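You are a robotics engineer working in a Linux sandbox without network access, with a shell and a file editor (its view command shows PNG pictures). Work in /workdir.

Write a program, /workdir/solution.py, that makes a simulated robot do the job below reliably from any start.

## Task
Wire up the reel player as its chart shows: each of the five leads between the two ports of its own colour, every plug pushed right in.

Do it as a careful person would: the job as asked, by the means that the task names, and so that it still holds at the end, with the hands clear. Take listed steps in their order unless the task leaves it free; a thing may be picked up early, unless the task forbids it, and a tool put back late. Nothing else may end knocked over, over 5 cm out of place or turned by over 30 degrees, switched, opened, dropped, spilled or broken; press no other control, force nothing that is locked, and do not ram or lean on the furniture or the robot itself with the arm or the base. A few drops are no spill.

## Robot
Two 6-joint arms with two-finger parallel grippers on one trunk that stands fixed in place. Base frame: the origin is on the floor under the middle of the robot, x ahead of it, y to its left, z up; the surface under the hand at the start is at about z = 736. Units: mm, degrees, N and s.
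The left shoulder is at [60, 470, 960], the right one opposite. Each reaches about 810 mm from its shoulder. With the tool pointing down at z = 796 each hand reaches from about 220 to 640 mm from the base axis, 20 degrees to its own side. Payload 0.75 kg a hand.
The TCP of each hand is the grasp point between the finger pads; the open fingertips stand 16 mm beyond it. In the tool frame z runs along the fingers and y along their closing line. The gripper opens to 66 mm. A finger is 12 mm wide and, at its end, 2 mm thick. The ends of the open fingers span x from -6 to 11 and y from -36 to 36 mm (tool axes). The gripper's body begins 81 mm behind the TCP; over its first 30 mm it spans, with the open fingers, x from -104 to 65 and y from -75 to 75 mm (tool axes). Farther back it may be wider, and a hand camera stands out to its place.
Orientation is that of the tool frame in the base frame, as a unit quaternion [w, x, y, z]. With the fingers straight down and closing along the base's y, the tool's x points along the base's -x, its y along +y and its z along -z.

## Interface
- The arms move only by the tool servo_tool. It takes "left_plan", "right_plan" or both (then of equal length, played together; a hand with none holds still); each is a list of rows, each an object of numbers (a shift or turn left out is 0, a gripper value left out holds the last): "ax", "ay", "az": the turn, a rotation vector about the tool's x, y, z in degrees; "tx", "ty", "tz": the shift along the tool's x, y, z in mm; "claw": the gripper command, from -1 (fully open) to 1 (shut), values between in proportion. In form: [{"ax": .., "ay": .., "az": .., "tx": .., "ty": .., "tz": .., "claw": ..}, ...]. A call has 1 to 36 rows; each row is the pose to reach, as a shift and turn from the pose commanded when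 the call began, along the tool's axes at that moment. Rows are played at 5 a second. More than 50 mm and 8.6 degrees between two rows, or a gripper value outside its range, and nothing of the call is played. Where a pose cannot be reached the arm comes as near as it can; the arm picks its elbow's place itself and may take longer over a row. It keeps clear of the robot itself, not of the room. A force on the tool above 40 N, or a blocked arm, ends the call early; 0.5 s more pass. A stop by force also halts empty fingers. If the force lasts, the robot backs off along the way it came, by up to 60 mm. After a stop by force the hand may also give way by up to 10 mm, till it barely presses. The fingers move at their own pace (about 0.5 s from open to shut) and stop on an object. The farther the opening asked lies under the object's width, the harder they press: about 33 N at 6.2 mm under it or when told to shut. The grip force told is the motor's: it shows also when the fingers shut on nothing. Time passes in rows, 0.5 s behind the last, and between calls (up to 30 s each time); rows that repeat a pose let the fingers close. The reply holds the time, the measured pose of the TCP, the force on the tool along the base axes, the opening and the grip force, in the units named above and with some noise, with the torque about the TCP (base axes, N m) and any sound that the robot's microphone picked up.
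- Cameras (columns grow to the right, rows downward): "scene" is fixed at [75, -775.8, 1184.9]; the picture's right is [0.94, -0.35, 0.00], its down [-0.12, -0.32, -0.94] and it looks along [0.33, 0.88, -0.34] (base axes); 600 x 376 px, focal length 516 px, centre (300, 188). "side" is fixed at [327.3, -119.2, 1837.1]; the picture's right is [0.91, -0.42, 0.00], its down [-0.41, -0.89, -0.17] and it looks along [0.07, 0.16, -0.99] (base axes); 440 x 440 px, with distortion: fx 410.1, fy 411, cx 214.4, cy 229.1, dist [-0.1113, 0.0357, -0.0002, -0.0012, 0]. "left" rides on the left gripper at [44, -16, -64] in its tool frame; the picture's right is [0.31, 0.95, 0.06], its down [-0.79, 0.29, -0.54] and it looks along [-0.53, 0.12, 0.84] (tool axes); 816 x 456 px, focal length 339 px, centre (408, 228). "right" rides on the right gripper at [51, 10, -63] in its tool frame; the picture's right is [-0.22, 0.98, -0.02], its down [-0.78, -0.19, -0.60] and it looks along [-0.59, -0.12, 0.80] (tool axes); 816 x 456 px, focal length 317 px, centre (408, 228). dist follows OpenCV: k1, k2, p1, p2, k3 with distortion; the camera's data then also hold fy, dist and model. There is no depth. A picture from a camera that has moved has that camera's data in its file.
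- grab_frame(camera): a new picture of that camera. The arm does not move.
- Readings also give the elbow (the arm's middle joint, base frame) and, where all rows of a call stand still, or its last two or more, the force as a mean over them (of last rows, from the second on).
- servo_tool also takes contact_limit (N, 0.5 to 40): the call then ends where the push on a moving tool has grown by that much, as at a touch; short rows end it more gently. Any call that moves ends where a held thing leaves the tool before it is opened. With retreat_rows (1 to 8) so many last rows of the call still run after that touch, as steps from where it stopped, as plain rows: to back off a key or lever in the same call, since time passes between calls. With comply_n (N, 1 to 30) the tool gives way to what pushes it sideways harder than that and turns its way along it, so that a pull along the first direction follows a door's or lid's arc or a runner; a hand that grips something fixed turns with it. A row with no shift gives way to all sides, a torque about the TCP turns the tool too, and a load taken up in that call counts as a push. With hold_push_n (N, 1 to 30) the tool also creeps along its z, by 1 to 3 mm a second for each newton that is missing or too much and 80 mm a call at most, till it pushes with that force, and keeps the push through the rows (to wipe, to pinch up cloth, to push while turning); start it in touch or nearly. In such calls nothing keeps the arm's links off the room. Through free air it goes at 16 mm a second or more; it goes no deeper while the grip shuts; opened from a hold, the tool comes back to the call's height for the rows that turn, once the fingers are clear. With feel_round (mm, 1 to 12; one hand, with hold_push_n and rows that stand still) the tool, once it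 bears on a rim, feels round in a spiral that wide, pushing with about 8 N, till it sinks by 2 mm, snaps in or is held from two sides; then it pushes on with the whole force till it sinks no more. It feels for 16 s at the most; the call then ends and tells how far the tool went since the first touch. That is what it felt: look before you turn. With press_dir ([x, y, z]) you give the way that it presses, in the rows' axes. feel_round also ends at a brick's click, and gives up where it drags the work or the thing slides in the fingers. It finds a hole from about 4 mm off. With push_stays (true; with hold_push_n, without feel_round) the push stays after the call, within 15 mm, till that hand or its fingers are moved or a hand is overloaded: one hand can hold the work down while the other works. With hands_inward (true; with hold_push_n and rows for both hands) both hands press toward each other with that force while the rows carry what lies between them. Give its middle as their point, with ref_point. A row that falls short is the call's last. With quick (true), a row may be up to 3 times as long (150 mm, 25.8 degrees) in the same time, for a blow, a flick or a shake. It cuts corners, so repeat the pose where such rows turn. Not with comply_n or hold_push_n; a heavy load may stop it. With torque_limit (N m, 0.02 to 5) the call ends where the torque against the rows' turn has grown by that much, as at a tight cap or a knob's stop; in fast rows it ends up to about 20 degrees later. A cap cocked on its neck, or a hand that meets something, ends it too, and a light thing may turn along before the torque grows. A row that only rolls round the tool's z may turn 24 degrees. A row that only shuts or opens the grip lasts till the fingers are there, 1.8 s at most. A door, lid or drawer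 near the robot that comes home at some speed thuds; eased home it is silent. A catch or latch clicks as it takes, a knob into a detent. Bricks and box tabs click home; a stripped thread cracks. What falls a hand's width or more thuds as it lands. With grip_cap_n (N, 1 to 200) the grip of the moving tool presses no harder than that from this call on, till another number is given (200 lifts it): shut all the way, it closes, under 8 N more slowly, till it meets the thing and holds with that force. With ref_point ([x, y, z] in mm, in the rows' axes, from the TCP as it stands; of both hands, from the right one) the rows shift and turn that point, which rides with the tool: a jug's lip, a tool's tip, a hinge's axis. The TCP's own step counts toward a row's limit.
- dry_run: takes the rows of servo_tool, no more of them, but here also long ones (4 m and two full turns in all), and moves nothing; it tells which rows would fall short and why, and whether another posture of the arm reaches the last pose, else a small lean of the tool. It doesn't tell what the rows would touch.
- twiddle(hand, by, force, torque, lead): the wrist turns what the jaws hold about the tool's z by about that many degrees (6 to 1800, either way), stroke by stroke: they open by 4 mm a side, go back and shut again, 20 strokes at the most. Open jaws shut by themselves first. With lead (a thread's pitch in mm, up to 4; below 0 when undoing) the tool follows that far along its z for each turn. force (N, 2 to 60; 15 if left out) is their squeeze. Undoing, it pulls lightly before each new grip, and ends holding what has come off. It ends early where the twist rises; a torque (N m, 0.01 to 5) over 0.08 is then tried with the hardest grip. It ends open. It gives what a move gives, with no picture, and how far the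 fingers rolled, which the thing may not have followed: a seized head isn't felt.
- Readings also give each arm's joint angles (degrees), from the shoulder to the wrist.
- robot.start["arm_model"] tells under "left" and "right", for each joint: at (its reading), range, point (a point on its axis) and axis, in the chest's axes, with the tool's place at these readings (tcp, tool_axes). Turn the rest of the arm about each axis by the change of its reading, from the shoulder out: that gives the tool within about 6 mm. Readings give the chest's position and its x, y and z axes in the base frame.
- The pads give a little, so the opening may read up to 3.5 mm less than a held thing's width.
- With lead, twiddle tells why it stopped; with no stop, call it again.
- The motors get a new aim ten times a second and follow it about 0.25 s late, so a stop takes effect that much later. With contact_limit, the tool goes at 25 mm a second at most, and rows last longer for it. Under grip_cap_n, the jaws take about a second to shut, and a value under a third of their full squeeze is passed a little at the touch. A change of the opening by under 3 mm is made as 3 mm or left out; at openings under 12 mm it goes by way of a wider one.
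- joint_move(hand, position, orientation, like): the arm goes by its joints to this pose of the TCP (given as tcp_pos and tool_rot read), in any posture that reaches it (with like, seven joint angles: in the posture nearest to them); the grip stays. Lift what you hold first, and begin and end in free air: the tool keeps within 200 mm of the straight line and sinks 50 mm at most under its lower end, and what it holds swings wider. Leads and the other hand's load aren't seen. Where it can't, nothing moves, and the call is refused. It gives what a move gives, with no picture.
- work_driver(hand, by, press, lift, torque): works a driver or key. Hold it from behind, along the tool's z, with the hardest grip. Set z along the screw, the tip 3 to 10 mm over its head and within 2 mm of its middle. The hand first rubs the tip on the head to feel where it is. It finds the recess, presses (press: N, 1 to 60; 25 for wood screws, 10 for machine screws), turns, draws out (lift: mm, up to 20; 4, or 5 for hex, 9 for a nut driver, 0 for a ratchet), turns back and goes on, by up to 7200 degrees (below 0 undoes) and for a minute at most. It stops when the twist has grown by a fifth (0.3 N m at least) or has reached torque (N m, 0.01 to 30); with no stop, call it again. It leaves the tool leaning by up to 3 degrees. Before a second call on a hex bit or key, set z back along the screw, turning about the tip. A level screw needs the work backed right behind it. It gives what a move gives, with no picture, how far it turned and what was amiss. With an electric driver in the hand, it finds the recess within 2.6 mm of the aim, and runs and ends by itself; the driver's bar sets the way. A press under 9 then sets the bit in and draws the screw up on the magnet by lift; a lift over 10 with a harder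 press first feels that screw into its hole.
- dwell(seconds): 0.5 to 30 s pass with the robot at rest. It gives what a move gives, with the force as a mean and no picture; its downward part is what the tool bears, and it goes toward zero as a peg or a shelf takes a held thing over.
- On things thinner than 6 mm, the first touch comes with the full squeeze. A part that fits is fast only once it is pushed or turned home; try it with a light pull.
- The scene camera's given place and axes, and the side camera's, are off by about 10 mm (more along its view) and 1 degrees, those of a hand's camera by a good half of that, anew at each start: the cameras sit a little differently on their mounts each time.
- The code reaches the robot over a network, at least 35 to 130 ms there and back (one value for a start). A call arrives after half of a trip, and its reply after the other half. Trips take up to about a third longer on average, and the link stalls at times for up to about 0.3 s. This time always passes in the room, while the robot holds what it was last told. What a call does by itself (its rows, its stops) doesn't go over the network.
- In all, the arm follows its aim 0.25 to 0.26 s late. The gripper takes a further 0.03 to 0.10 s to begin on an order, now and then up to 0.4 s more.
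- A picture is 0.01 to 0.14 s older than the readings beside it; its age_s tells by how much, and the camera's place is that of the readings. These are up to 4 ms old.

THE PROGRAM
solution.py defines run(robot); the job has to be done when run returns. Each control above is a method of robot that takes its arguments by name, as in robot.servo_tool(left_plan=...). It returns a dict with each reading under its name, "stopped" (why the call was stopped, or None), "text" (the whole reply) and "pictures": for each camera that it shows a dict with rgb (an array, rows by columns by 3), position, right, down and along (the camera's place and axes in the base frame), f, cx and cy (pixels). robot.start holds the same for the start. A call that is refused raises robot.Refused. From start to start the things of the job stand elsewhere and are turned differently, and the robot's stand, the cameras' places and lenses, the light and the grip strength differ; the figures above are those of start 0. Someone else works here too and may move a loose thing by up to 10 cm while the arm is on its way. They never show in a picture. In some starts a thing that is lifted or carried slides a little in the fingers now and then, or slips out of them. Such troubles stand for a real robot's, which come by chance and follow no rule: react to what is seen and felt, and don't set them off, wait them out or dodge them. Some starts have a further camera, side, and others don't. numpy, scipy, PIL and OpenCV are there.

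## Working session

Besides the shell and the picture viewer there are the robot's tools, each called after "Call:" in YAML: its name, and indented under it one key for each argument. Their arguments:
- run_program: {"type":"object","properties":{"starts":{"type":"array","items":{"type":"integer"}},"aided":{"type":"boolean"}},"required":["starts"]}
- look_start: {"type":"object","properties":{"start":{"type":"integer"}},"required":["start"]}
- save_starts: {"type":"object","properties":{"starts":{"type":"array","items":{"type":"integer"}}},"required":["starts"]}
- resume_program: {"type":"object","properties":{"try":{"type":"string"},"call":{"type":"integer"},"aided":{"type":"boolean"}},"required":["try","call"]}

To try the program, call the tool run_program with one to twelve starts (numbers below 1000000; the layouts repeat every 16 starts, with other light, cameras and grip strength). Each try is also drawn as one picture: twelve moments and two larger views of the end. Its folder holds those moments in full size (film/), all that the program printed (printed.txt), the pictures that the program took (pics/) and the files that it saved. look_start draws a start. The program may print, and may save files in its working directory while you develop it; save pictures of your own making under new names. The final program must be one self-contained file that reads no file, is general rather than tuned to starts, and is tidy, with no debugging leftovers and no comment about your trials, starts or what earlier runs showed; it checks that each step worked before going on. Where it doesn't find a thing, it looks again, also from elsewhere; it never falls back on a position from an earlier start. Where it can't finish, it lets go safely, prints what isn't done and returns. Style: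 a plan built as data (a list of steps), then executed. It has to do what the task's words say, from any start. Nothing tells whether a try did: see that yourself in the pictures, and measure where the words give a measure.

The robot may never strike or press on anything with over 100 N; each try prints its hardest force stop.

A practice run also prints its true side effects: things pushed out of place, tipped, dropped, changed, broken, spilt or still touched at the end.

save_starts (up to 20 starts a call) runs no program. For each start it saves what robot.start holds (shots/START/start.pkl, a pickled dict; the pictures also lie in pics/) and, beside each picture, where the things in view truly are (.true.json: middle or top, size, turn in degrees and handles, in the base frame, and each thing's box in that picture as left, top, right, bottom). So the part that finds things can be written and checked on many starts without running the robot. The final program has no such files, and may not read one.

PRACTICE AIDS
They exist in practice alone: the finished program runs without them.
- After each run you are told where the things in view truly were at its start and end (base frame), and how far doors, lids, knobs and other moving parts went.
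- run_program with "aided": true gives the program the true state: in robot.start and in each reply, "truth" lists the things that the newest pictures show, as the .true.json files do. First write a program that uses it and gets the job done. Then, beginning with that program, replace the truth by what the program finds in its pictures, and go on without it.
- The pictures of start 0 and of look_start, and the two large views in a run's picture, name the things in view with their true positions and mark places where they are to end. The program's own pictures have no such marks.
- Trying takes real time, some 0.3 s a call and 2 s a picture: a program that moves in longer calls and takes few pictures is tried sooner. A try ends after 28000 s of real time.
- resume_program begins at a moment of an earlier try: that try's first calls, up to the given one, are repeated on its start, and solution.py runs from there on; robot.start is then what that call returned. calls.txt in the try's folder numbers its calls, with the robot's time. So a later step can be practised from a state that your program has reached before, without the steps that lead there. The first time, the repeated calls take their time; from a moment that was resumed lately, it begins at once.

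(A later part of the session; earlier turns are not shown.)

```bash
cd /workdir && ls && wc -l src/*.py
```

```text
_lib.py
b3.py
base.py
build.py
c1.py
c10.py
c11.py
c12.py
c13.py
c14.py
c15.py
c2.py
c3.py
c4.py
c5.py
c6.py
c7.py
c8.py
c9.py
dev
kin.py
mkres.py
mont.py
off.py
old
pics
plot.py
runs
shots
show.py
solution.py
src
start0
v
  147 src/10_geometry.py
   72 src/20_pictures.py
   63 src/25_fingers.py
  105 src/30_ports.py
   82 src/35_calibration.py
  171 src/40_plugs.py
   86 src/45_spotting.py
  140 src/50_arm.py
   91 src/55_bench.py
  229 src/60_handling.py
  286 src/70_job.py
 1472 total
```

```bash
cd /workdir && cat src/10_geometry.py src/50_arm.py
```

```text
import contextlib
import copy
import itertools
from dataclasses import dataclass, field

import cv2
import numpy as np
from scipy import ndimage
from scipy.optimize import least_squares
from scipy.spatial import ConvexHull
from scipy.spatial.transform import Rotation

# ---------------------------------------------------------------- geometry
# Poses are 4 x 4 matrices in millimetres; joint angles are in radians.


def pose(place=(0, 0, 0), yaw=0.0, pitch=0.0, roll=0.0):
    """A pose from a place and angles in degrees; a positive pitch raises its x axis."""
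    result = np.eye(4)
    result[:3, :3] = Rotation.from_euler("ZYX", [yaw, -pitch, roll], degrees=True).as_matrix()
    result[:3, 3] = place
    return result


def angles(frame):
    """Yaw, pitch and roll of a pose, as pose() takes them."""
    return Rotation.from_matrix(frame[:3, :3]).as_euler("ZYX", degrees=True) * [1, -1, 1]


FINGERS_DOWN = np.diag([-1.0, 1.0, -1.0, 1.0])


def tool_pose(place, yaw=0.0, pitch=0.0, roll=0.0):
    """The tool with its fingers down; a positive pitch points them ahead."""
    return pose(place, yaw, pitch, roll) @ FINGERS_DOWN


def screw(step):
    """The pose made of a shift and a rotation vector."""
    result = np.eye(4)
    result[:3, :3] = cv2.Rodrigues(np.array(step[3:], float))[0]
    result[:3, 3] = step[:3]
    return result


def unscrew(frame):
    return np.r_[frame[:3, 3], Rotation.from_matrix(frame[:3, :3]).as_rotvec()]


def between(first, second):
    """The second pose, seen from the first."""
    return np.linalg.solve(first, second)


def carry(frame, points):
    return np.asarray(points) @ frame[:3, :3].T + frame[:3, 3]


def within(frame, points):
    return (np.asarray(points) - frame[:3, 3]) @ frame[:3, :3]


def raised(frame, height):
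    return pose((0, 0, height)) @ frame


def level(frame):
    return pose(frame[:3, 3], angles(frame)[0])


def distance(first, second):
    return np.linalg.norm(first[:3, 3] - second[:3, 3])


def unit(vectors):
    return vectors / (np.linalg.norm(vectors, axis=-1, keepdims=True) + 1e-12)


def softened(errors, tolerance):
    """Errors in a form whose squares grow only slowly beyond the tolerance, so that outliers don't rule a fit."""
    return np.sign(errors) * tolerance * np.sqrt(np.log1p((errors / tolerance) ** 2))


def pose_from_axes(place, axes):
    left, _, right = np.linalg.svd(np.transpose(axes))
    result = pose(place)
    result[:3, :3] = left @ right
    return result


def straight_line(start, end, spacing=12.0):
    """Poses on the straight way from start to end, without the start."""
    step = unscrew(between(start, end))
    count = 1 + int(max(np.linalg.norm(step[:3]), 300 * np.linalg.norm(step[3:])) / spacing)
    return [start @ screw(step * k / count) for k in range(1, count + 1)]


class Chain:
    """The kinematics of one arm."""

    def __init__(self, model, chest):
        self.moving = [k for k, (low, high) in enumerate(model["range"]) if high > low]
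        self.zero = np.radians(model["at"])[self.moving]
        self.limits = np.radians(model["range"])[self.moving]
        self.points = np.array(model["point"])[self.moving] + chest
        self.axes = unit(np.array(model["axis"])[self.moving])
        self.tool = pose_from_axes(np.add(model["tcp"], chest), model["tool_axes"])
        self.root = np.eye(4)
        self.hinges = np.zeros((6, 4, 4))
        self.hinges[:, :3, :3] = np.cross(np.eye(3), self.axes[:, None])
        self.hinges[:, :3, 3] = np.cross(self.points, self.axes)

    def corrected(self, correction):
        """The chain with offsets on its six readings, and with a shift and turn of its tool and of its shoulder."""
        chain = copy.copy(self)
        chain.zero, chain.tool = self.zero - correction[:6], self.tool @ screw(correction[6:12])
        chain.root = pose(self.points[0]) @ screw(correction[12:]) @ pose(-self.points[0])
        return chain

    def links(self, joints):
        turn = (joints - self.zero)[..., None, None]
        steps = np.eye(4) + np.sin(turn) * self.hinges + (1 - np.cos(turn)) * (self.hinges @ self.hinges)
        return list(itertools.accumulate(np.moveaxis(steps, -3, 0), np.matmul, initial=self.root))[1:]

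    def forward(self, joints):
        return self.links(joints)[-1] @ self.tool

    def jacobian(self, joints):
        links = self.links(joints)
        tcp = carry(links[-1], self.tool[:3, 3])
        axes = np.array([link[:3, :3] @ axis for link, axis in zip(links, self.axes)])
        arms = np.array([tcp - carry(link, point) for link, point in zip(links, self.points)])
        return np.hstack([np.cross(axes, arms), axes]).T

    def inverse(self, goal, joints):
        """The joints near the given ones that reach the goal, with elbow and wrist bent down, or None."""
        joints = joints.copy()
        for _ in range(30):
            tool = self.forward(joints)
            error = (unscrew(between(tool, goal)).reshape(2, 3) @ tool[:3, :3].T).ravel()
            step = np.linalg.lstsq(self.jacobian(joints), error, rcond=None)[0]
            joints += step / max(1.0, abs(step).max() / 0.4)
            joints[[2, 4]] = np.maximum(joints[[2, 4]], 0.03)
            if abs(step).max() < 1e-4:
                joints[[3, 5]] = (joints[[3, 5]] + np.pi) % (2 * np.pi) - np.pi
                return joints if np.all((joints > self.limits[:, 0]) & (joints < self.limits[:, 1])) else None
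        return None
# ---------------------------------------------------------------- arms

FULL_OPENING = 66.0
# The joints are soft, so each one's aim has to lead it:
SAG = np.radians([0, 2.2, 1.46, 1.96, 0.83, 0]) / 1000  # against the arm's weight, for each millimetre of lever,
STICK = np.radians([0.14, 0.14, 0.32, 0.16, 0.18, 0.12])  # against its friction,
DRAG = np.radians([0, 1.31, 0.09, 0.46, 0.48, 0]) / 1000  # which grows with that lever,
GIVE = np.radians([0.8, 0.33, 0.2, 0.85, 0.45, 1.0]) / 1000  # and for each N mm of further load.
MOST_LEAD = 75.0  # an arm that trails its aim by much more counts as blocked


class Setback(Exception):
    """A step did not work out."""


class Stopped(Setback):
    """The robot ended a move early."""


class Arm:
    """One arm. Poses given to it and told by it are true ones: the readings, corrected by its calibration."""

    def __init__(self, robot, name):
        self.robot, self.name = robot, name
        self.side = 1 if name == "left" else -1
        self.model = self.chain = Chain(robot.start["arm_model"][name], np.array(robot.start["chest position"]))
        self.correction = np.zeros(len(CORRECTION_SPREAD))
        self.mount = self.told_mount = between(self.chain.tool, told_camera(robot.start["pictures"][name]))
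        self.tint = np.ones(3, np.float32)
        self.clicked = False
        self.read(robot.start)
        self.aim, self.goal, self.heading = self.lead(self.joints), self.joints, np.zeros(6)

    def read(self, reply):
        w, x, y, z = reply[self.name + "_tool_rot"]
        told = pose_from_axes(reply[self.name + "_tcp_pos"], Rotation.from_quat([x, y, z, w]).as_matrix().T)
        rounded = np.radians(reply[self.name + "_joint angles"])[self.chain.moving]
        exact = self.chain.inverse(told, rounded)
        self.joints = rounded if exact is None else exact
        self.opening = reply[self.name + "_width"]
        self.force = np.array(reply[self.name + "_ft_force"])
        self.clicked |= "snap" in (reply.get("heard") or "")

    @property
    def tool(self):
        return self.model.forward(self.joints)

    def mirrored(self, x, y, z, yaw=0, pitch=0, roll=0):
        """A pose that is given for the left arm, for this one."""
        return tool_pose((x, self.side * y, z), self.side * yaw, pitch, self.side * roll)

    def look(self):
        self.read(self.robot.dwell(seconds=0.5))
        return View(self, self.robot.grab_frame(camera=self.name)["pictures"][self.name])

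    def lead(self, joints, heading=0.0, force=(0, 0, 0)):
        """The aim that brings the joints here, when they come with this heading and the tool pushes with this force."""
        levers = self.model.jacobian(joints)[:3]
        friction = (STICK + DRAG * abs(levers[2])) * heading
        return self.chain.forward(joints + SAG * levers[2] + friction + GIVE * (force @ levers))

    def bearable(self, force):
        """The push, slanted away from the shoulder by as much as the soft first joint needs."""
        for slant in np.arange(0, 1, 0.02):
            slanted = force + self.side * slant * np.cross(force, (0, 0, 1))
            if distance(self.lead(self.joints, force=slanted), self.chain.forward(self.joints)) < MOST_LEAD:
                break
        return slanted

    def rest(self):
        """Commands the pose that holds the arm where it is, so that later shifts start from a known aim."""
        self.aim = self.lead(self.joints)
        x, y, z, w = Rotation.from_matrix(self.aim[:3, :3]).as_quat().tolist()
        with contextlib.suppress(self.robot.Refused):
            self.read(self.robot.joint_move(hand=self.name, position=self.aim[:3, 3].tolist(), orientation=[w, x, y, z]))
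            dbg(' rested') #DBG
        self.goal, self.heading = self.joints, np.zeros(6)

    def play(self, aims, opening=None):
        for first in range(0, len(aims), 36):
            rows = []
            for aim in aims[first:first + 36]:
                step = unscrew(between(self.aim, aim)) / DEGREES
                rows.append(dict(zip(("tx", "ty", "tz", "ax", "ay", "az"), step.round(4).tolist())))
                if opening is not None:
                    rows[-1]["claw"] = float(1 - 2 * opening / FULL_OPENING)
            try:
                reply = self.robot.servo_tool(**{self.name + "_plan": rows})
            except self.robot.Refused as refusal:
                self.rest()
                raise Setback(f"a move was refused: {refusal}") from refusal
            self.aim = aim
            self.read(reply)
            if reply["stopped"] or "out of reach" in reply["text"]:
                self.rest()
                raise Stopped(reply["stopped"] or "a pose was out of reach")

    def set_fingers(self, opening):
        self.play([self.aim] * 4, opening)

    def follow(self, path, opening=None, force=(0, 0, 0)):
        aims, last = [self.aim], self.joints
        for joints in path:
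            self.heading = np.clip(self.heading + (joints - last) / np.radians(0.06), -1, 1)
            self.goal = last = joints
            aims += straight_line(aims[-1], self.lead(joints, self.heading, force), 40)
        self.play(aims[1:], opening)

    def reach(self, goal, joints):
        joints = self.model.inverse(goal, joints)
        if joints is None:
            raise Setback("a pose is out of reach")
        return joints

    def ease(self, goal):
        """By how many degrees the arm keeps from a stretched elbow and from a straight or rolled-over wrist."""
        joints = self.model.inverse(goal, self.chain.zero)
        if joints is None:
            return -100.0
        elbow, roll, wrist = np.degrees(joints[2:5])
        return min(elbow - 28, (100 - abs(roll)) / 2, wrist - 10)

    def travel(self, goal, opening=None, pace=25.0):
        """Takes the TCP straight through free air to the goal, while the wrist's joints turn evenly."""
        start, end, path = self.model.forward(self.goal), self.reach(goal, self.chain.zero), []
        count = 2 + int(max(distance(start, goal), 360 * abs(end - self.goal).max()) / pace)
        for part in (1 - np.cos(np.linspace(0, np.pi, count + 1)[1:])) / 2:
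            joints, place = self.goal + part * (end - self.goal), (start + part * (goal - start))[:3, 3]
            for _ in range(3):
                error = place - self.model.forward(joints)[:3, 3]
                joints[:3] += np.linalg.lstsq(self.model.jacobian(joints)[:3, :3], error, rcond=0.02)[0]
            path.append(joints)
        self.follow(path, opening)

    def move(self, goal, opening=None, pace=15.0, force=(0, 0, 0)):
        """Shifts and turns the tool evenly to the goal, by pace millimetres a row."""
        path = [self.goal]
        for frame in straight_line(self.model.forward(self.goal), goal, pace):
            path.append(self.reach(frame, path[-1]))
        self.follow(path[1:], opening, force)
```

```bash
cd /workdir && cat src/55_bench.py src/60_handling.py
```

```text
# ---------------------------------------------------------------- the bench

DEVICE_HEIGHT, DEVICE_DEPTH, END_DEVICE_HALF_WIDTH = 74.0, 110.0, 38.0
FINGERTIP = np.array([FINGER_MIDDLE, 0, FINGER_END])
FINGER_SECTIONS = np.array([(-81, 22, 4, 40), (-30, 20, 4, 22), (16, 5, 0, 2)])  # z, half width, inner and outer y
FINGER_ROOM = 7.0  # between a plug and each open finger


def lattice(*marks):
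    return np.stack(np.meshgrid(*marks, indexing="ij"), axis=-1)


def hand_points(arm, opening):
    """Points on the fingers, the camera and the near end of the gripper's body, in the tool frame."""
    depths = np.linspace(-81, 16, 30)
    half, inner, outer = (np.interp(depths, FINGER_SECTIONS[:, 0], sizes) for sizes in FINGER_SECTIONS.T[1:])
    finger = np.array([lattice(np.linspace(-x, x, 5), np.linspace(near, far, 4), [z])
                       for x, near, far, z in zip(half, inner, outer, depths)]) + [FINGER_MIDDLE, opening / 2, 0]
    camera = arm.mount[:3, 3] + lattice(*[np.linspace(-12, 12, 4)] * 3)
    body = lattice(np.linspace(-104, 65, 18), np.linspace(-75, 75, 16), [-81])
    return np.vstack([part.reshape(-1, 3) for part in (finger, finger * [1, -1, 1], camera, body)])


class Bench:
    """The table with the row of devices. The row's frame lies on the table, in the line of their fronts."""

    def __init__(self, ports):
        places = np.array([port.frame[:3, 3] for port in ports])
        self.ports = ports
        self.scale = np.sort(np.linalg.norm(np.diff(places, axis=0), axis=1))[:4].mean() / PORT_PITCH
        self.row = raised(pose(places.mean(axis=0), angles(ports[0].frame)[0]), -PORT_HEIGHT * self.scale)
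        self.table = self.row[2, 3]
        self.left, self.right = within(self.row, places[[0, -1]])[:, 1]
        self.kinds = {colour: PlugKind(colour, self.scale) for colour in COLOURS}

    def mate(self, port):
        return next(other for other in self.ports if other.colour == port.colour and other is not port)

    def blocks(self, but):
        """Opposite corners, in the row's frame, of the devices and of the plugs that stick out of them."""
        end = END_DEVICE_HALF_WIDTH * self.scale
        yield (0, self.right - end, -50), (DEVICE_DEPTH, self.left + end, DEVICE_HEIGHT * self.scale)
        for port in self.ports:
            if port.taken and port is not but:
                for part in self.kinds[port.colour].parts[:3]:
                    corners = within(self.row, carry(port.frame, part))
                    yield corners.min(axis=0) - [0, 0, 100], corners.max(axis=0)

    def clearance(self, points, but=None):
        """How far the points keep from the devices, and from the plugs in all ports but one."""
        points = within(self.row, points)
        return min(np.maximum(low - points, points - high).max(axis=-1).min() for low, high in self.blocks(but))

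    def may_lie_at(self, frame):
        place = carry(frame, BODY)
        x, y, _ = within(self.row, place)
        return x < 80 and self.right - 190 < y < self.left + 130 and self.clearance([place + [0, 0, 55]]) > 0

    def loose_plugs(self, view, colour):
        """The plugs of this colour that the picture shows lying on the table."""
        def sight_line(frame):
            return unit(within(view.camera, carry(frame, BODY)))

        ray = view.tool[:3, :3] @ [-0.3, 0, 1]
        centre = view.camera[:3, 3] + ray * (self.table - view.camera[2, 3]) / ray[2]
        seated = [sight_line(port.frame) for port in self.ports if port.taken and port.colour == colour]
        return [match for match in spot_plugs(view, self.kinds[colour], self.table, centre, 210)
                if self.may_lie_at(match.frame)
                and all(np.linalg.norm(sight_line(match.frame) - line) > 0.06 for line in seated)]

    def shadow(self, port, frame):
        """From 0 to 1: how much the cable out of this port hangs over a plug that lies in this frame."""
        x, y, _ = within(port.frame, carry(frame, BODY))
        return np.exp(-(y / 30) ** 2) * np.clip((x + 190) / 120, 0, 1)

    def free_spots(self, views, colour, near):
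        """Frames in which to lay a plug down, facing the row: first those clear of other leads and near a place."""
        places = carry(self.row, lattice(np.arange(-220, -40), np.arange(self.right - 40, self.left + 40), [2.0]))[:, :, 0]
        clutter = np.full(places.shape[:2], 0.3)
        for view in views:
            rgb, shown = plan_view(view, places)
            leads = np.any([lead_mask(rgb, other) > 0.6 for other in COLOURS if other != colour], axis=0)
            clutter[shown & ~leads] = 0
        clutter = ndimage.gaussian_filter(clutter, (16, 14))
        lying = pose((16, 0, self.kinds[colour].height / 2 - 2))
        rated = []
        for place, cluttered in zip(*(grid[40:-30:20, 30:-30:15].reshape(-1, *grid.shape[2:]) for grid in (places, clutter))):
            spot = pose(place, angles(self.row)[0]) @ lying
            shade = sum(self.shadow(port, spot) for port in self.ports if port.taken)
            rated.append((30 * cluttered + shade + distance(spot, near) / 250, spot))
        return [spot for _, spot in sorted(rated, key=lambda pair: pair[0])]
# ---------------------------------------------------------------- handling a plug

CRUISE = 105.0  # height of the fingertips over the table on the way,
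CARRY = 66.0  # and with a plug between them
BODY_GRIPS, BOOT_GRIPS = (-13, -17, -21), (-7, -34, -46)  # places along a plug
ENTERED = 2.5  # a tip this deep is past the lead-in of the port
ENTRY_PUSH, FIRM_PUSH, MOST_PUSH = 12.0, 24.0, 33.0
POKES = ((0, 0), (0, 0), (0, -1.5), (0, 1.5), (1.5, 0), (-1.5, 0), (0, -3), (0, 3))


@dataclass
class Grip:
    """One way to hold a plug: with which hand, at what pitch of the fingers, and where along the plug."""
    hand: "Hand"
    kind: PlugKind
    pitch: float
    along: float

    @property
    def opening(self):
        return self.kind.width + 2 * FINGER_ROOM

    def tool(self, frame):
        """The tool's pose with the fingertips level with the underside of a plug that lies in this frame."""
        height = FINGER_HALF_WIDTH * abs(np.sin(np.radians(self.pitch))) - self.kind.height / 2
        return level(frame @ pose((self.along, 0, 0))) @ tool_pose((0, 0, height), pitch=self.pitch) @ pose(-FINGERTIP)

    def comfort(self, *frames, but=None):
        return min(self.hand.comfort(self.tool(frame), self.opening, but) for frame in frames)

    def merit(self, *frames, but=None):
        lever = abs(frames[-1][1, 3] - self.hand.arm.chain.points[0, 1])
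        comfort = self.comfort(*frames, but=but)
        return min(comfort, 3 * comfort - 8, 15) - abs(self.pitch - 33) / 4 - abs(self.along + 13) / 2 - lever / 50


class Hand:
    """An arm at work on the bench."""

    def __init__(self, arm, bench):
        self.arm, self.bench = arm, bench
        self.grip = None
        self.held = None  # the plug in the tool's frame

    def clearance(self, tool, opening, but=None):
        return self.bench.clearance(carry(tool, hand_points(self.arm, opening)), but)

    def comfort(self, tool, opening, but=None):
        """Below zero, the pose is out of reach or too close to a device or a plug."""
        return min(self.arm.ease(tool), 4 * (self.clearance(tool, opening, but) - 1))

    def no_lower_than(self, tool, height):
        return raised(tool, max(0, self.bench.table + height - carry(tool, FINGERTIP)[2]))

    def rise(self, height=CRUISE):
        if distance(self.no_lower_than(self.arm.tool, height), self.arm.tool) > 8:
            self.arm.move(self.no_lower_than(self.arm.tool, height))

    def go(self, tool):
        """Takes the empty hand there; on a long way it keeps above everything."""
        if distance(self.arm.tool, tool) > 90 or np.linalg.norm(unscrew(between(self.arm.tool, tool))[3:]) > 0.6:
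            self.rise()
            if distance(self.no_lower_than(tool, CRUISE), tool) > 8:
                self.arm.travel(self.no_lower_than(tool, CRUISE), FULL_OPENING)
        self.arm.travel(tool, FULL_OPENING)

    def stand(self, frame, pitch, height, side=0):
        """A pose that shows the frame's origin just short of the fingertips, as near to this pitch and height as may be."""
        for lift, lean in sorted(itertools.product((0, 20, 40), range(-40, 41, 5)), key=lambda pair: pair[0] + abs(pair[1])):
            back = (height + lift) * np.tan(np.radians(min(pitch + lean + 8, 42)))
            tool = level(frame) @ tool_pose((-back, side, height + lift), pitch=pitch + lean) @ pose(-FINGERTIP)
            if pitch + lean <= 55 and self.arm.ease(tool) > 0 and self.clearance(tool, FULL_OPENING) > 7:
                return tool
        return None

    def look_at(self, frame, pitch, height, side=0):
        tool = self.stand(frame, pitch, height, side)
        if tool is None:
            raise Setback("there is no place to look from")
        self.go(tool)
        return self.arm.look()

    def look_at_port(self, port, pitch):
        """Near pictures of a port, and its sightings in them; a plug that sticks in it hides it."""
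        views = [self.look_at(port.frame @ pose((-8, 0, 0)), pitch, 28, side) for side in (16, -16)]
        return views, [seen for view in views for seen in sight_ports(view) if distance(pose(seen.place), port.frame) < 15]

    def measure_port(self, port, pitch):
        """The port's frame as this hand sees it when it is turned as for plugging."""
        _, sightings = self.look_at_port(port, pitch)
        frame = refined_frame(port, sightings, self.bench.scale) if sightings else port.frame
        dbg(' port', len(sightings), within(port.frame, frame[:3, 3])) #DBG
        return frame

    def measure_plug(self, kind, frame, pitch):
        """A loose plug's frame, seen from close by from above and from both sides; None if it isn't there."""
        views = []
        for lean, height, side in ((min(pitch, 10), 64, 0), (pitch, 52, 20), (pitch, 52, -20)):
            views.append(self.look_at(frame @ kind.middle, lean, height, side))
            match = kind.fit(views, frame, (3, 3, 2, 12, 5, 5))
            dbg(' plug', six(between(frame, match.frame)), '%.2f %.2f' % (match.support, match.visible)) #DBG
            if match.support > 0.45:
                frame = match.frame
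        dbg(' lies', six(between(self.bench.row, frame))) #DBG
        REC.note(plug=(kind.colour, frame)) #DBG
        return frame if match.support > 0.52 else None

    def take(self, grip, frame):
        """Lowers the open fingers over a plug and shuts them."""
        arm, kind, goal = self.arm, grip.kind, grip.tool(frame)
        self.grip = grip
        arm.travel(self.no_lower_than(raised(goal, 20), 56), grip.opening)
        arm.move(raised(goal, 8), pace=8)
        arm.move(goal, pace=2.5)
        match = kind.fit([arm.look()], frame, (1.0, 1.0, 0.5, 10, 2, 2))
        dbg(' astride', carry(arm.tool, FINGERTIP) - carry(goal, FINGERTIP), arm.force.round(), six(between(frame, match.frame)), '%.2f' % match.support) #DBG
        frame = match.frame if match.support > 0.6 else frame
        if carry(arm.tool, FINGERTIP)[2] > carry(goal, FINGERTIP)[2] + 6:
            raise Setback("something keeps the fingers from the plug")
        arm.set_fingers(0)
        lying = grip.tool(np.eye(4)) @ between(arm.tool, frame)
        self.held = between(grip.tool(np.eye(4)), pose(lying[:3, 3] * [1, 0, 1], *angles(lying) * [0, 1, kind.round]))
        dbg(' shut', arm.opening, '%.1f' % (arm.opening - kind.width), six(grip.tool(np.eye(4)) @ self.held)) #DBG
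        if not self.holds_something():
            raise Setback("the fingers shut on nothing")

    def holds_something(self):
        return self.held is not None and self.arm.opening > 1.5

    def lift(self):
        """Draws the held plug away from the devices, and from under their plugs, and lifts it."""
        ends = carry(between(self.bench.row, self.arm.tool @ self.held), [(self.grip.kind.tip, 0, 0), (-40, 0, 0)])
        back = np.clip(ends[:, 0].max() + 50, 0, 130)
        self.arm.move(raised(self.arm.tool, 8), pace=4)
        self.arm.move(pose(self.bench.row[:3, :3] @ [-back, 0, 6]) @ self.arm.tool, pace=7)
        self.rise(CARRY)

    def carry_over(self, tool):
        self.arm.travel(self.no_lower_than(tool, CARRY), pace=10)

    def measure_hold(self):
        """Sees how the plug sits in the fingers now."""
        kind, view = self.grip.kind, self.arm.look()
        if abs(self.arm.opening + 1.2 - kind.width) > 2.5:
            raise Setback("the fingers don't hold the plug's body alone")
        roll = 12 if kind.round else 2
        near = kind.fit([view], self.held, (1.0, 0.3, 0.8, roll, 3, 0.7), held=True)
        far = kind.fit([view], self.held, (5, 0.3, 3, roll, 10, 0.7), held=True)
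        match = far if far.support > near.support + 0.08 else near
        dbg(' held', six(self.grip.tool(np.eye(4)) @ match.frame), '%.2f %.2f' % (near.support, far.support)) #DBG
        if match.support > 0.45:
            self.held = match.frame
        REC.note(held=(kind.colour, self.held)) #DBG

    def holding(self, frame):
        """The tool's pose that brings the held plug into this frame; a round one may stay rolled."""
        roll = angles(self.grip.tool(np.eye(4)) @ self.held)[2] if self.grip.kind.round else 0
        return frame @ pose(roll=roll) @ np.linalg.inv(self.held)

    def tip(self, socket):
        """Where the end of the held plug is in the port's frame."""
        return within(socket, carry(self.arm.tool @ self.held, (self.grip.kind.tip, 0, 0)))

    def bring_tip(self, socket, depth, across, pace=2.5, push=0.0):
        goal = self.holding(socket @ pose((depth - self.grip.kind.tip, *across)))
        self.arm.move(goal, pace=pace, force=self.arm.bearable(push * socket[:3, 0]))
        if depth > -4: dbg('   ', push, self.tip(socket), angles(between(socket, self.arm.tool @ self.held))[:2], (self.arm.force @ socket[:3, :3]).round().astype(int), 'click' * self.arm.clicked) #DBG
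        return self.tip(socket)[0]

    def enter(self, socket, across):
        """Sets the tip into the port's mouth, and pushes till it has slid down the lead-in."""
        self.bring_tip(socket, -11, across, pace=5)
        self.measure_hold()
        if self.comfort(self.holding(socket), self.arm.opening) < -4:
            raise Setback("the plug sits badly in the fingers")
        self.bring_tip(socket, -7, across)
        depth, push = self.bring_tip(socket, 1.0, across, pace=1.5), 0.0
        while depth < ENTERED and push < ENTRY_PUSH and np.linalg.norm(self.tip(socket)[1:] - across) < 3.5:
            push += 2
            depth = self.bring_tip(socket, depth + 1.5, across, push=push)
        if depth < ENTERED:
            self.bring_tip(socket, depth, self.tip(socket)[1:])

    def press(self, socket):
        """Pushes along the port's axis, harder where the plug sticks; tells whether it went right in."""
        depth, *across = self.tip(socket)
        push, length = 5.0, self.grip.kind.tip
        while not self.arm.clicked and push < MOST_PUSH and depth < length + 3:
            before, depth = depth, self.bring_tip(socket, depth + 2, across, push=push)
            if push >= FIRM_PUSH and length - 0.3 < depth < before + 0.2:
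                break
            push += 3 if depth < before + 0.8 else 1
        for _ in range(3 if self.arm.clicked else 0):
            before, depth = depth, self.bring_tip(socket, depth + 1.5, across, push=push - 3)
            if depth < before + 0.3:
                break
        dbg(' PRESS', self.grip.kind.colour, self.arm.name, self.grip.pitch, 'push', push, self.tip(socket) - [length, 0, 0], self.arm.clicked) #DBG
        self.bring_tip(socket, depth, across)

    def insert(self, socket):
        """Puts the held plug into the port as far as it goes."""
        self.arm.clicked = False
        for across in POKES:
            try:
                if self.tip(socket)[0] < ENTERED:
                    self.enter(socket, across)
                if self.tip(socket)[0] >= ENTERED:
                    return self.press(socket)
            except Stopped as stop:
                dbg(' STOPPED', stop, self.tip(socket), self.arm.clicked) #DBG
                if self.arm.clicked:
                    return
        raise Setback("the plug does not go into the port")

    def let_go(self):
        """Opens the fingers a little and lifts them clear."""
        self.arm.heading = np.zeros(6)
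        self.arm.follow([self.arm.joints] * 2)
        self.arm.set_fingers(self.grip.opening)
        self.held = self.grip = None
        self.arm.move(pose((-4, 0, 26)) @ self.arm.tool, pace=6)

    def lay_down(self, spot):
        goal = self.grip.tool(spot)
        self.carry_over(goal)
        self.arm.move(raised(goal, 10), pace=8)
        self.arm.move(raised(goal, 1), pace=3)
        self.let_go()
        self.rise()
```

```bash
cd /workdir && cat src/70_job.py dev/rec.py build.py
```

```text
# ---------------------------------------------------------------- the job

# Poses of the left hand, mirrored for the right one: x, y, z, yaw, pitch, roll.
PARKED = (330, 330, 1000)
FINGER_LOOKOUTS = ((340, 150, 830), (320, 60, 850), (330, 240, 850))
PORT_LOOKOUTS = (
    (350, 260, 930, 10, 15, 0), (380, 250, 890, -30, 25, -15), (370, 170, 900, 25, 35, 15),
    (400, 110, 880, 20, 40, -20), (370, 130, 960, -5, 5, 0), (400, 60, 880, -30, 35, 15),
    (400, 0, 880, -10, 45, 0), (420, 120, 850, 0, 45, 0), (420, 270, 860, 10, 25, 10))
# Looks at the table: how far before the row, how far along it from its right end, yaw, height.
SURVEY = tuple((120, part, 0, 190) for part in (0.9, 0.63, 0.37, 0.08))
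SEARCH = SURVEY + tuple((out, part, yaw, 160) for out, yaw in ((60, 25), (170, -25)) for part in np.linspace(0, 0.9, 5))


class Job:
    def __init__(self, robot):
        self.arms = [Arm(robot, name) for name in ("left", "right")]
        self.hands, self.bench = [], None
        self.loose = {colour: [] for colour in COLOURS}  # where plugs were last seen lying
        self.mirages = []  # where a closer look showed no plug
        self.table_views = []

    def clear_hands(self, but=None):
        for arm in self.arms:
            if arm is not but and distance(arm.tool, arm.mirrored(*PARKED)) > 30:
                for hand in self.hands:
                    if hand.arm is arm:
                        hand.rise()
                arm.travel(arm.mirrored(*PARKED), FULL_OPENING)

    def use(self, hand):
        self.clear_hands(but=hand.arm)
        return hand

    def look_from(self, arm, stand):
        self.clear_hands(but=arm)
        arm.travel(arm.mirrored(*stand), FULL_OPENING)
        return arm.look()

    def find_fingers(self, arm):
        for stand in FINGER_LOOKOUTS:
            views = [self.look_from(arm, stand)]
            for opening in (44, 22, 12):
                arm.set_fingers(opening)
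                views.append(arm.look())
            mount = locate_camera(views, arm.told_mount)
            if mount is not None:
                arm.mount = mount
                return
        raise Setback("the fingers don't show in the pictures")

    def find_ports(self):
        sightings = []
        for arm in self.arms[::-1]:
            views = [self.look_from(arm, stand) for stand in PORT_LOOKOUTS]
            arm.tint = colour_cast(views)
            sightings += [seen for view in views for seen in sight_ports(view)]
        ports = gather_ports(sightings)
        if len(ports) < 2 * len(COLOURS):
            raise Setback("not all ports were seen")
        misfit = calibrate(self.arms, ports, (100, 20, 1.5))
        self.bench = Bench(ports)
        self.hands = [Hand(arm, self.bench) for arm in self.arms]
        dbg('cal', misfit, [len(p.sightings) for p in ports], self.bench.scale, six(ports[4].frame)) #DBG
        REC.note(cal=[(a.correction, a.mount, a.tint) for a in self.arms], ports=[(p.colour, p.frame) for p in ports], scale=self.bench.scale) #DBG

    def look_over(self, place, yaw=0, height=190):
        """A picture of the table round a place, by the hand on that side."""
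        hand = self.use(self.hands[int(place[1] < 0)])
        view = hand.look_at(pose(place, angles(self.bench.row)[0] + yaw), 5, height)
        self.table_views.append(view)
        return view

    def table_place(self, out, part):
        return carry(self.bench.row, (-out, self.bench.right + part * (self.bench.left - self.bench.right), 0))

    def find_plugs(self):
        views = [self.look_over(self.table_place(out, part), *how) for out, part, *how in SURVEY]
        for colour in COLOURS:
            matches = distinct([match for view in views for match in self.bench.loose_plugs(view, colour)])
            self.loose[colour] = [match.frame for match in matches[:2]]
            dbg(colour, brief(self.bench, matches)) #DBG

    def nearest_first(self, frames, port):
        """Plugs of one lead, first the one that lies on this port's side."""
        toward = port.frame[:3, 3] - self.bench.mate(port).frame[:3, 3]
        return sorted(frames, key=lambda frame: -frame[:3, 3] @ toward)

    def find_plug(self, port):
        """Where the loose plug for this port lies now."""
        expected = (self.nearest_first(self.loose[port.colour], port) or [port.frame @ pose((-100, 0, -35))])[0]
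        looks = [(self.table_place(out, part), *how) for out, part, *how in SEARCH]
        looks = [(carry(expected, BODY),)] + sorted(looks, key=lambda look: distance(pose(look[0]), expected))
        wanted, matches, self.table_views = 1 if self.bench.mate(port).taken else 2, [], []
        for look in looks:
            try:
                view = self.look_over(*look)
            except Setback:
                continue
            matches = distinct(matches + self.bench.loose_plugs(view, port.colour))
            dbg(' spot', brief(self.bench, matches)) #DBG
            trusted = [match for match in matches if all(distance(match.frame, frame) > 8 for frame in self.mirages)]
            if len(trusted) >= wanted or any(distance(match.frame, expected) < 20 for match in trusted):
                matches = trusted
                break
        if not matches:
            raise Setback("no loose plug is to be seen")
        matches.sort(key=lambda match: distance(match.frame, expected) / 1000 - match.support)
        self.loose[port.colour] = self.nearest_first([match.frame for match in matches[:wanted]], port)
        return self.loose[port.colour][0]

    def measure_plug(self, grip, frame):
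        exact = self.use(grip.hand).measure_plug(grip.kind, frame, grip.pitch)
        if exact is None:
            self.mirages.append(frame)
            raise Setback("the plug is not where it was seen")
        return exact

    def best_grip(self, colour, frames, hands=None, pitches=range(10, 51, 5), places=BODY_GRIPS, but=None):
        grips = (Grip(hand, self.bench.kinds[colour], pitch, along)
                 for hand, pitch, along in itertools.product(hands or self.hands, pitches, places))
        return max(grips, key=lambda grip: grip.merit(*frames, but=but))

    def spot_for(self, grip, port, near):
        """A free place on the table that this grip reaches, if possible one from which the plug can go to its port."""
        spots = [spot for spot in self.bench.free_spots(self.table_views, port.colour, near) if grip.comfort(spot) > 2]
        for spot in spots[:80]:
            onward = self.best_grip(port.colour, (spot, port.frame), pitches=range(15, 51, 10), places=BODY_GRIPS[:1])
            if onward.comfort(spot, port.frame) > 6:
                return spot
        return min(spots, key=lambda spot: distance(spot, port.frame), default=None)

    def shift_plug(self, frame, port):
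        """Lays a plug that is hard to take, or too far from its port, down in a better place."""
        between_them = pose((frame[:3, 3] + carry(port.frame, (-140, 0, -35))) / 2)
        self.look_over(between_them[:3, 3])
        ways = dict(pitches=range(-20, 51, 10), places=BODY_GRIPS[::2] + BOOT_GRIPS)
        grip = self.best_grip(port.colour, [frame], **ways)
        frame = self.measure_plug(grip, frame)
        grip = self.best_grip(port.colour, [frame], [grip.hand], **ways)
        spot = self.spot_for(grip, port, between_them)
        dbg(' RELAY', grip.hand.arm.name, grip.pitch, grip.along, '%.0f' % grip.comfort(frame), None if spot is None else six(between(self.bench.row, spot))) #DBG
        if spot is None or grip.comfort(frame) < -8:
            raise Setback("the plug can't be reached")
        grip.hand.take(grip, frame)
        grip.hand.lift()
        self.loose[port.colour][0] = spot
        grip.hand.lay_down(spot)

    def plug_in(self, port):
        for _ in range(3):
            frame = self.find_plug(port)
            grip = self.best_grip(port.colour, (frame, port.frame))
            if grip.comfort(frame, port.frame) > 2 and not port.awkward:
                break
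            port.awkward = False
            self.shift_plug(frame, port)
        else:
            raise Setback("the plug can't be brought within reach")
        hand = self.use(grip.hand)
        socket = hand.measure_port(port, grip.pitch)
        frame = self.measure_plug(grip, frame)
        grip = self.best_grip(port.colour, (frame, socket), [hand])
        dbg(' grip', hand.arm.name, grip.pitch, grip.along, '%.0f' % grip.comfort(frame, socket)) #DBG
        port.awkward = True
        if grip.comfort(frame, socket) < 0:
            raise Setback("there is no room to take the plug")
        hand.take(grip, frame)
        hand.lift()
        port.awkward = False
        hand.carry_over(hand.holding(socket @ pose((-grip.kind.tip - 25, 0, 0))))
        hand.measure_hold()
        hand.insert(socket)
        port.taken = True
        del self.loose[port.colour][0]
        hand.let_go()

    def plug_in_port(self, port):
        """A grip for the port, and the frame of the plug that sticks in it or None."""
        grip = self.best_grip(port.colour, [port.frame], but=port)
        kind, hand = grip.kind, self.use(grip.hand)
        views, sightings = hand.look_at_port(port, min(grip.pitch, 25))
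        guesses = (port.frame, port.frame @ pose((-kind.tip / 2, 0, 0)), port.frame @ pose(pitch=12) @ pose((-kind.tip, 0, 0)))
        roll = 20 if kind.round else 2
        match = max((kind.fit(views, guess, (2, slack, slack, roll, 3 * slack, 3 * slack))
                     for guess, slack in zip(guesses, (0.4, 0.6, 2.0))), key=lambda match: match.support)
        dbg(' seated', port.colour, len(sightings), six(between(port.frame, match.frame)), '%.2f %.2f' % (match.support, match.visible)) #DBG
        if sightings:
            return grip, None
        if match.support < 0.4:
            raise Setback("neither the port nor a plug in it is to be seen")
        return grip, match.frame

    def connect(self, port):
        """Sees to it that a plug is right in this port."""
        if not port.taken:
            self.plug_in(port)
        grip, frame = self.plug_in_port(port)
        if frame is None:
            port.taken = False
            raise Setback("the plug has come out")
        if within(port.frame, frame[:3, 3])[0] < -2.2:
            grip.hand.take(grip, frame)
            port.taken = False
            grip.hand.insert(port.frame)
            port.taken = True
            grip.hand.let_go()
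            raise Setback("the plug was not right in")

    def recover(self, port=None):
        """Empties the hands: a plug is left in its port if it sticks there, else it is laid on the table."""
        for hand in self.hands:
            with contextlib.suppress(Setback):
                if hand.holds_something():
                    depth, *across = hand.tip(port.frame)
                    port.taken = depth > ENTERED and np.linalg.norm(across) < 5
                    if not port.taken:
                        hand.lift()
                        spot = self.spot_for(hand.grip, port, hand.arm.tool)
                        if spot is not None:
                            self.loose[port.colour][:1] = [spot]
                            hand.lay_down(spot)
            with contextlib.suppress(Setback):
                if hand.grip:
                    hand.let_go()

    def order(self):
        """The ports in an order in which a plugged lead covers few loose plugs and does not cross itself."""
        plugs = {port: self.nearest_first(self.loose[port.colour], port)[:1] for port in self.bench.ports}

        def hindrance(port):
            shade = sum(self.bench.shadow(port, frame) for other in plugs if other is not port for frame in plugs[other])
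            for frame in plugs[port]:
                way = within(port.frame, frame[:3, 3])[1]
                shade += abs(way) / 1000
                for other in plugs.get(self.bench.mate(port), ()):
                    shade += 3 * (0 < within(port.frame, other[:3, 3])[1] / way < 1)
            return shade

        ports = []
        while plugs:
            ports.append(min(plugs, key=hindrance))
            del plugs[ports[-1]]
        return ports


# ---------------------------------------------------------------- the plan


@dataclass
class Step:
    title: str
    action: object
    arguments: tuple = ()
    tries: int = 2


def execute(plan, job):
    """Runs the steps, each again after a setback; gives the reason for each one that is not done."""
    undone = {}
    for step in plan:
        for _ in range(step.tries):
            dbg('STEP', step.title) #DBG
            if job.bench: REC.note(taken=[p.taken for p in job.bench.ports], loose=job.loose) #DBG
            try:
                step.action(*step.arguments)
                undone.pop(step.title, None)
                break
            except Setback as setback:
                dbg('SETBACK', setback) #DBG
                undone[step.title] = str(setback)
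                job.recover(*step.arguments)
    return undone


def run(robot):
    robot = Rec(robot) #DBG
    job = Job(robot)
    plan = [Step(f"steady the {arm.name} arm", arm.rest) for arm in job.arms]
    plan += [Step(f"find the {arm.name} fingers", job.find_fingers, (arm,)) for arm in job.arms]
    plan += [Step("find the ports", job.find_ports), Step("find the plugs", job.find_plugs)]
    undone = execute(plan, job)
    plan = [Step(f"plug {port.colour} {job.bench.ports.index(port)}", job.connect, (port,), 3) for port in job.order() + job.bench.ports]
    undone |= execute(plan + [Step("clear the hands", job.clear_hands)], job)
    for title, reason in undone.items():
        print(f"Not done: {title} ({reason})")
import pickle, time
np.set_printoptions(precision=2,suppress=True,linewidth=200)
class Rec:
    def __init__(s,robot):
        global REC
        REC=s;s._r=robot;s.start=robot.start;s.Refused=robot.Refused;s.f=open('log.pkl','wb');s.t=open('dbg.txt','w');s.n=0;s.time=0;s.put('start',{},robot.start)
    def put(s,name,kw,o):
        s.time=o.get('time_s',s.time)
        o=dict(o);o['pictures']={c:{k:v for k,v in p.items() if k!='rgb'} for c,p in o.get('pictures',{}).items()}
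        pickle.dump((name,kw,o),s.f);s.f.flush()
    def note(s,**kw): pickle.dump(('note',kw,{}),s.f);s.f.flush()
    def __getattr__(s,name):
        def call(**kw):
            o=getattr(s._r,name)(**kw);s.n+=1;s.put(name,kw,o);return o
        return call
def dbg(*a):
    print(f'[{REC.n} {REC.time:.0f}s]',*a,file=REC.t,flush=True)
def six(F): return np.r_[F[:3,3],angles(F)]
np.set_printoptions(formatter={'float':lambda x:'%.1f'%x},legacy='1.25')
def brief(b,ms): return ' '.join('(%.0f %.0f %.0f | %.2f %.2f)'%(*six(between(b.row,m.frame))[[0,1,3]],m.support,m.visible) for m in ms)
"""build.py -> clean solution.py; build.py dev [extra...] -> with #DBG lines and logging"""
import glob,sys,re
def source(debug=True):
    s='\n\n'.join(open(f).read().rstrip('\n')+'\n' for f in sorted(glob.glob('/workdir/src/*.py')))
    return s if debug else ''.join(l for l in s.splitlines(True) if '#DBG' not in l)
if __name__=='__main__':
    a=sys.argv[1:]
    open('/workdir/solution.py','w').write(source(bool(a))+''.join('\n\n'+open(f'/workdir/dev/{x}.py').read() for x in (['rec']+[x for x in a if x!='dev'] if a else [])))
```

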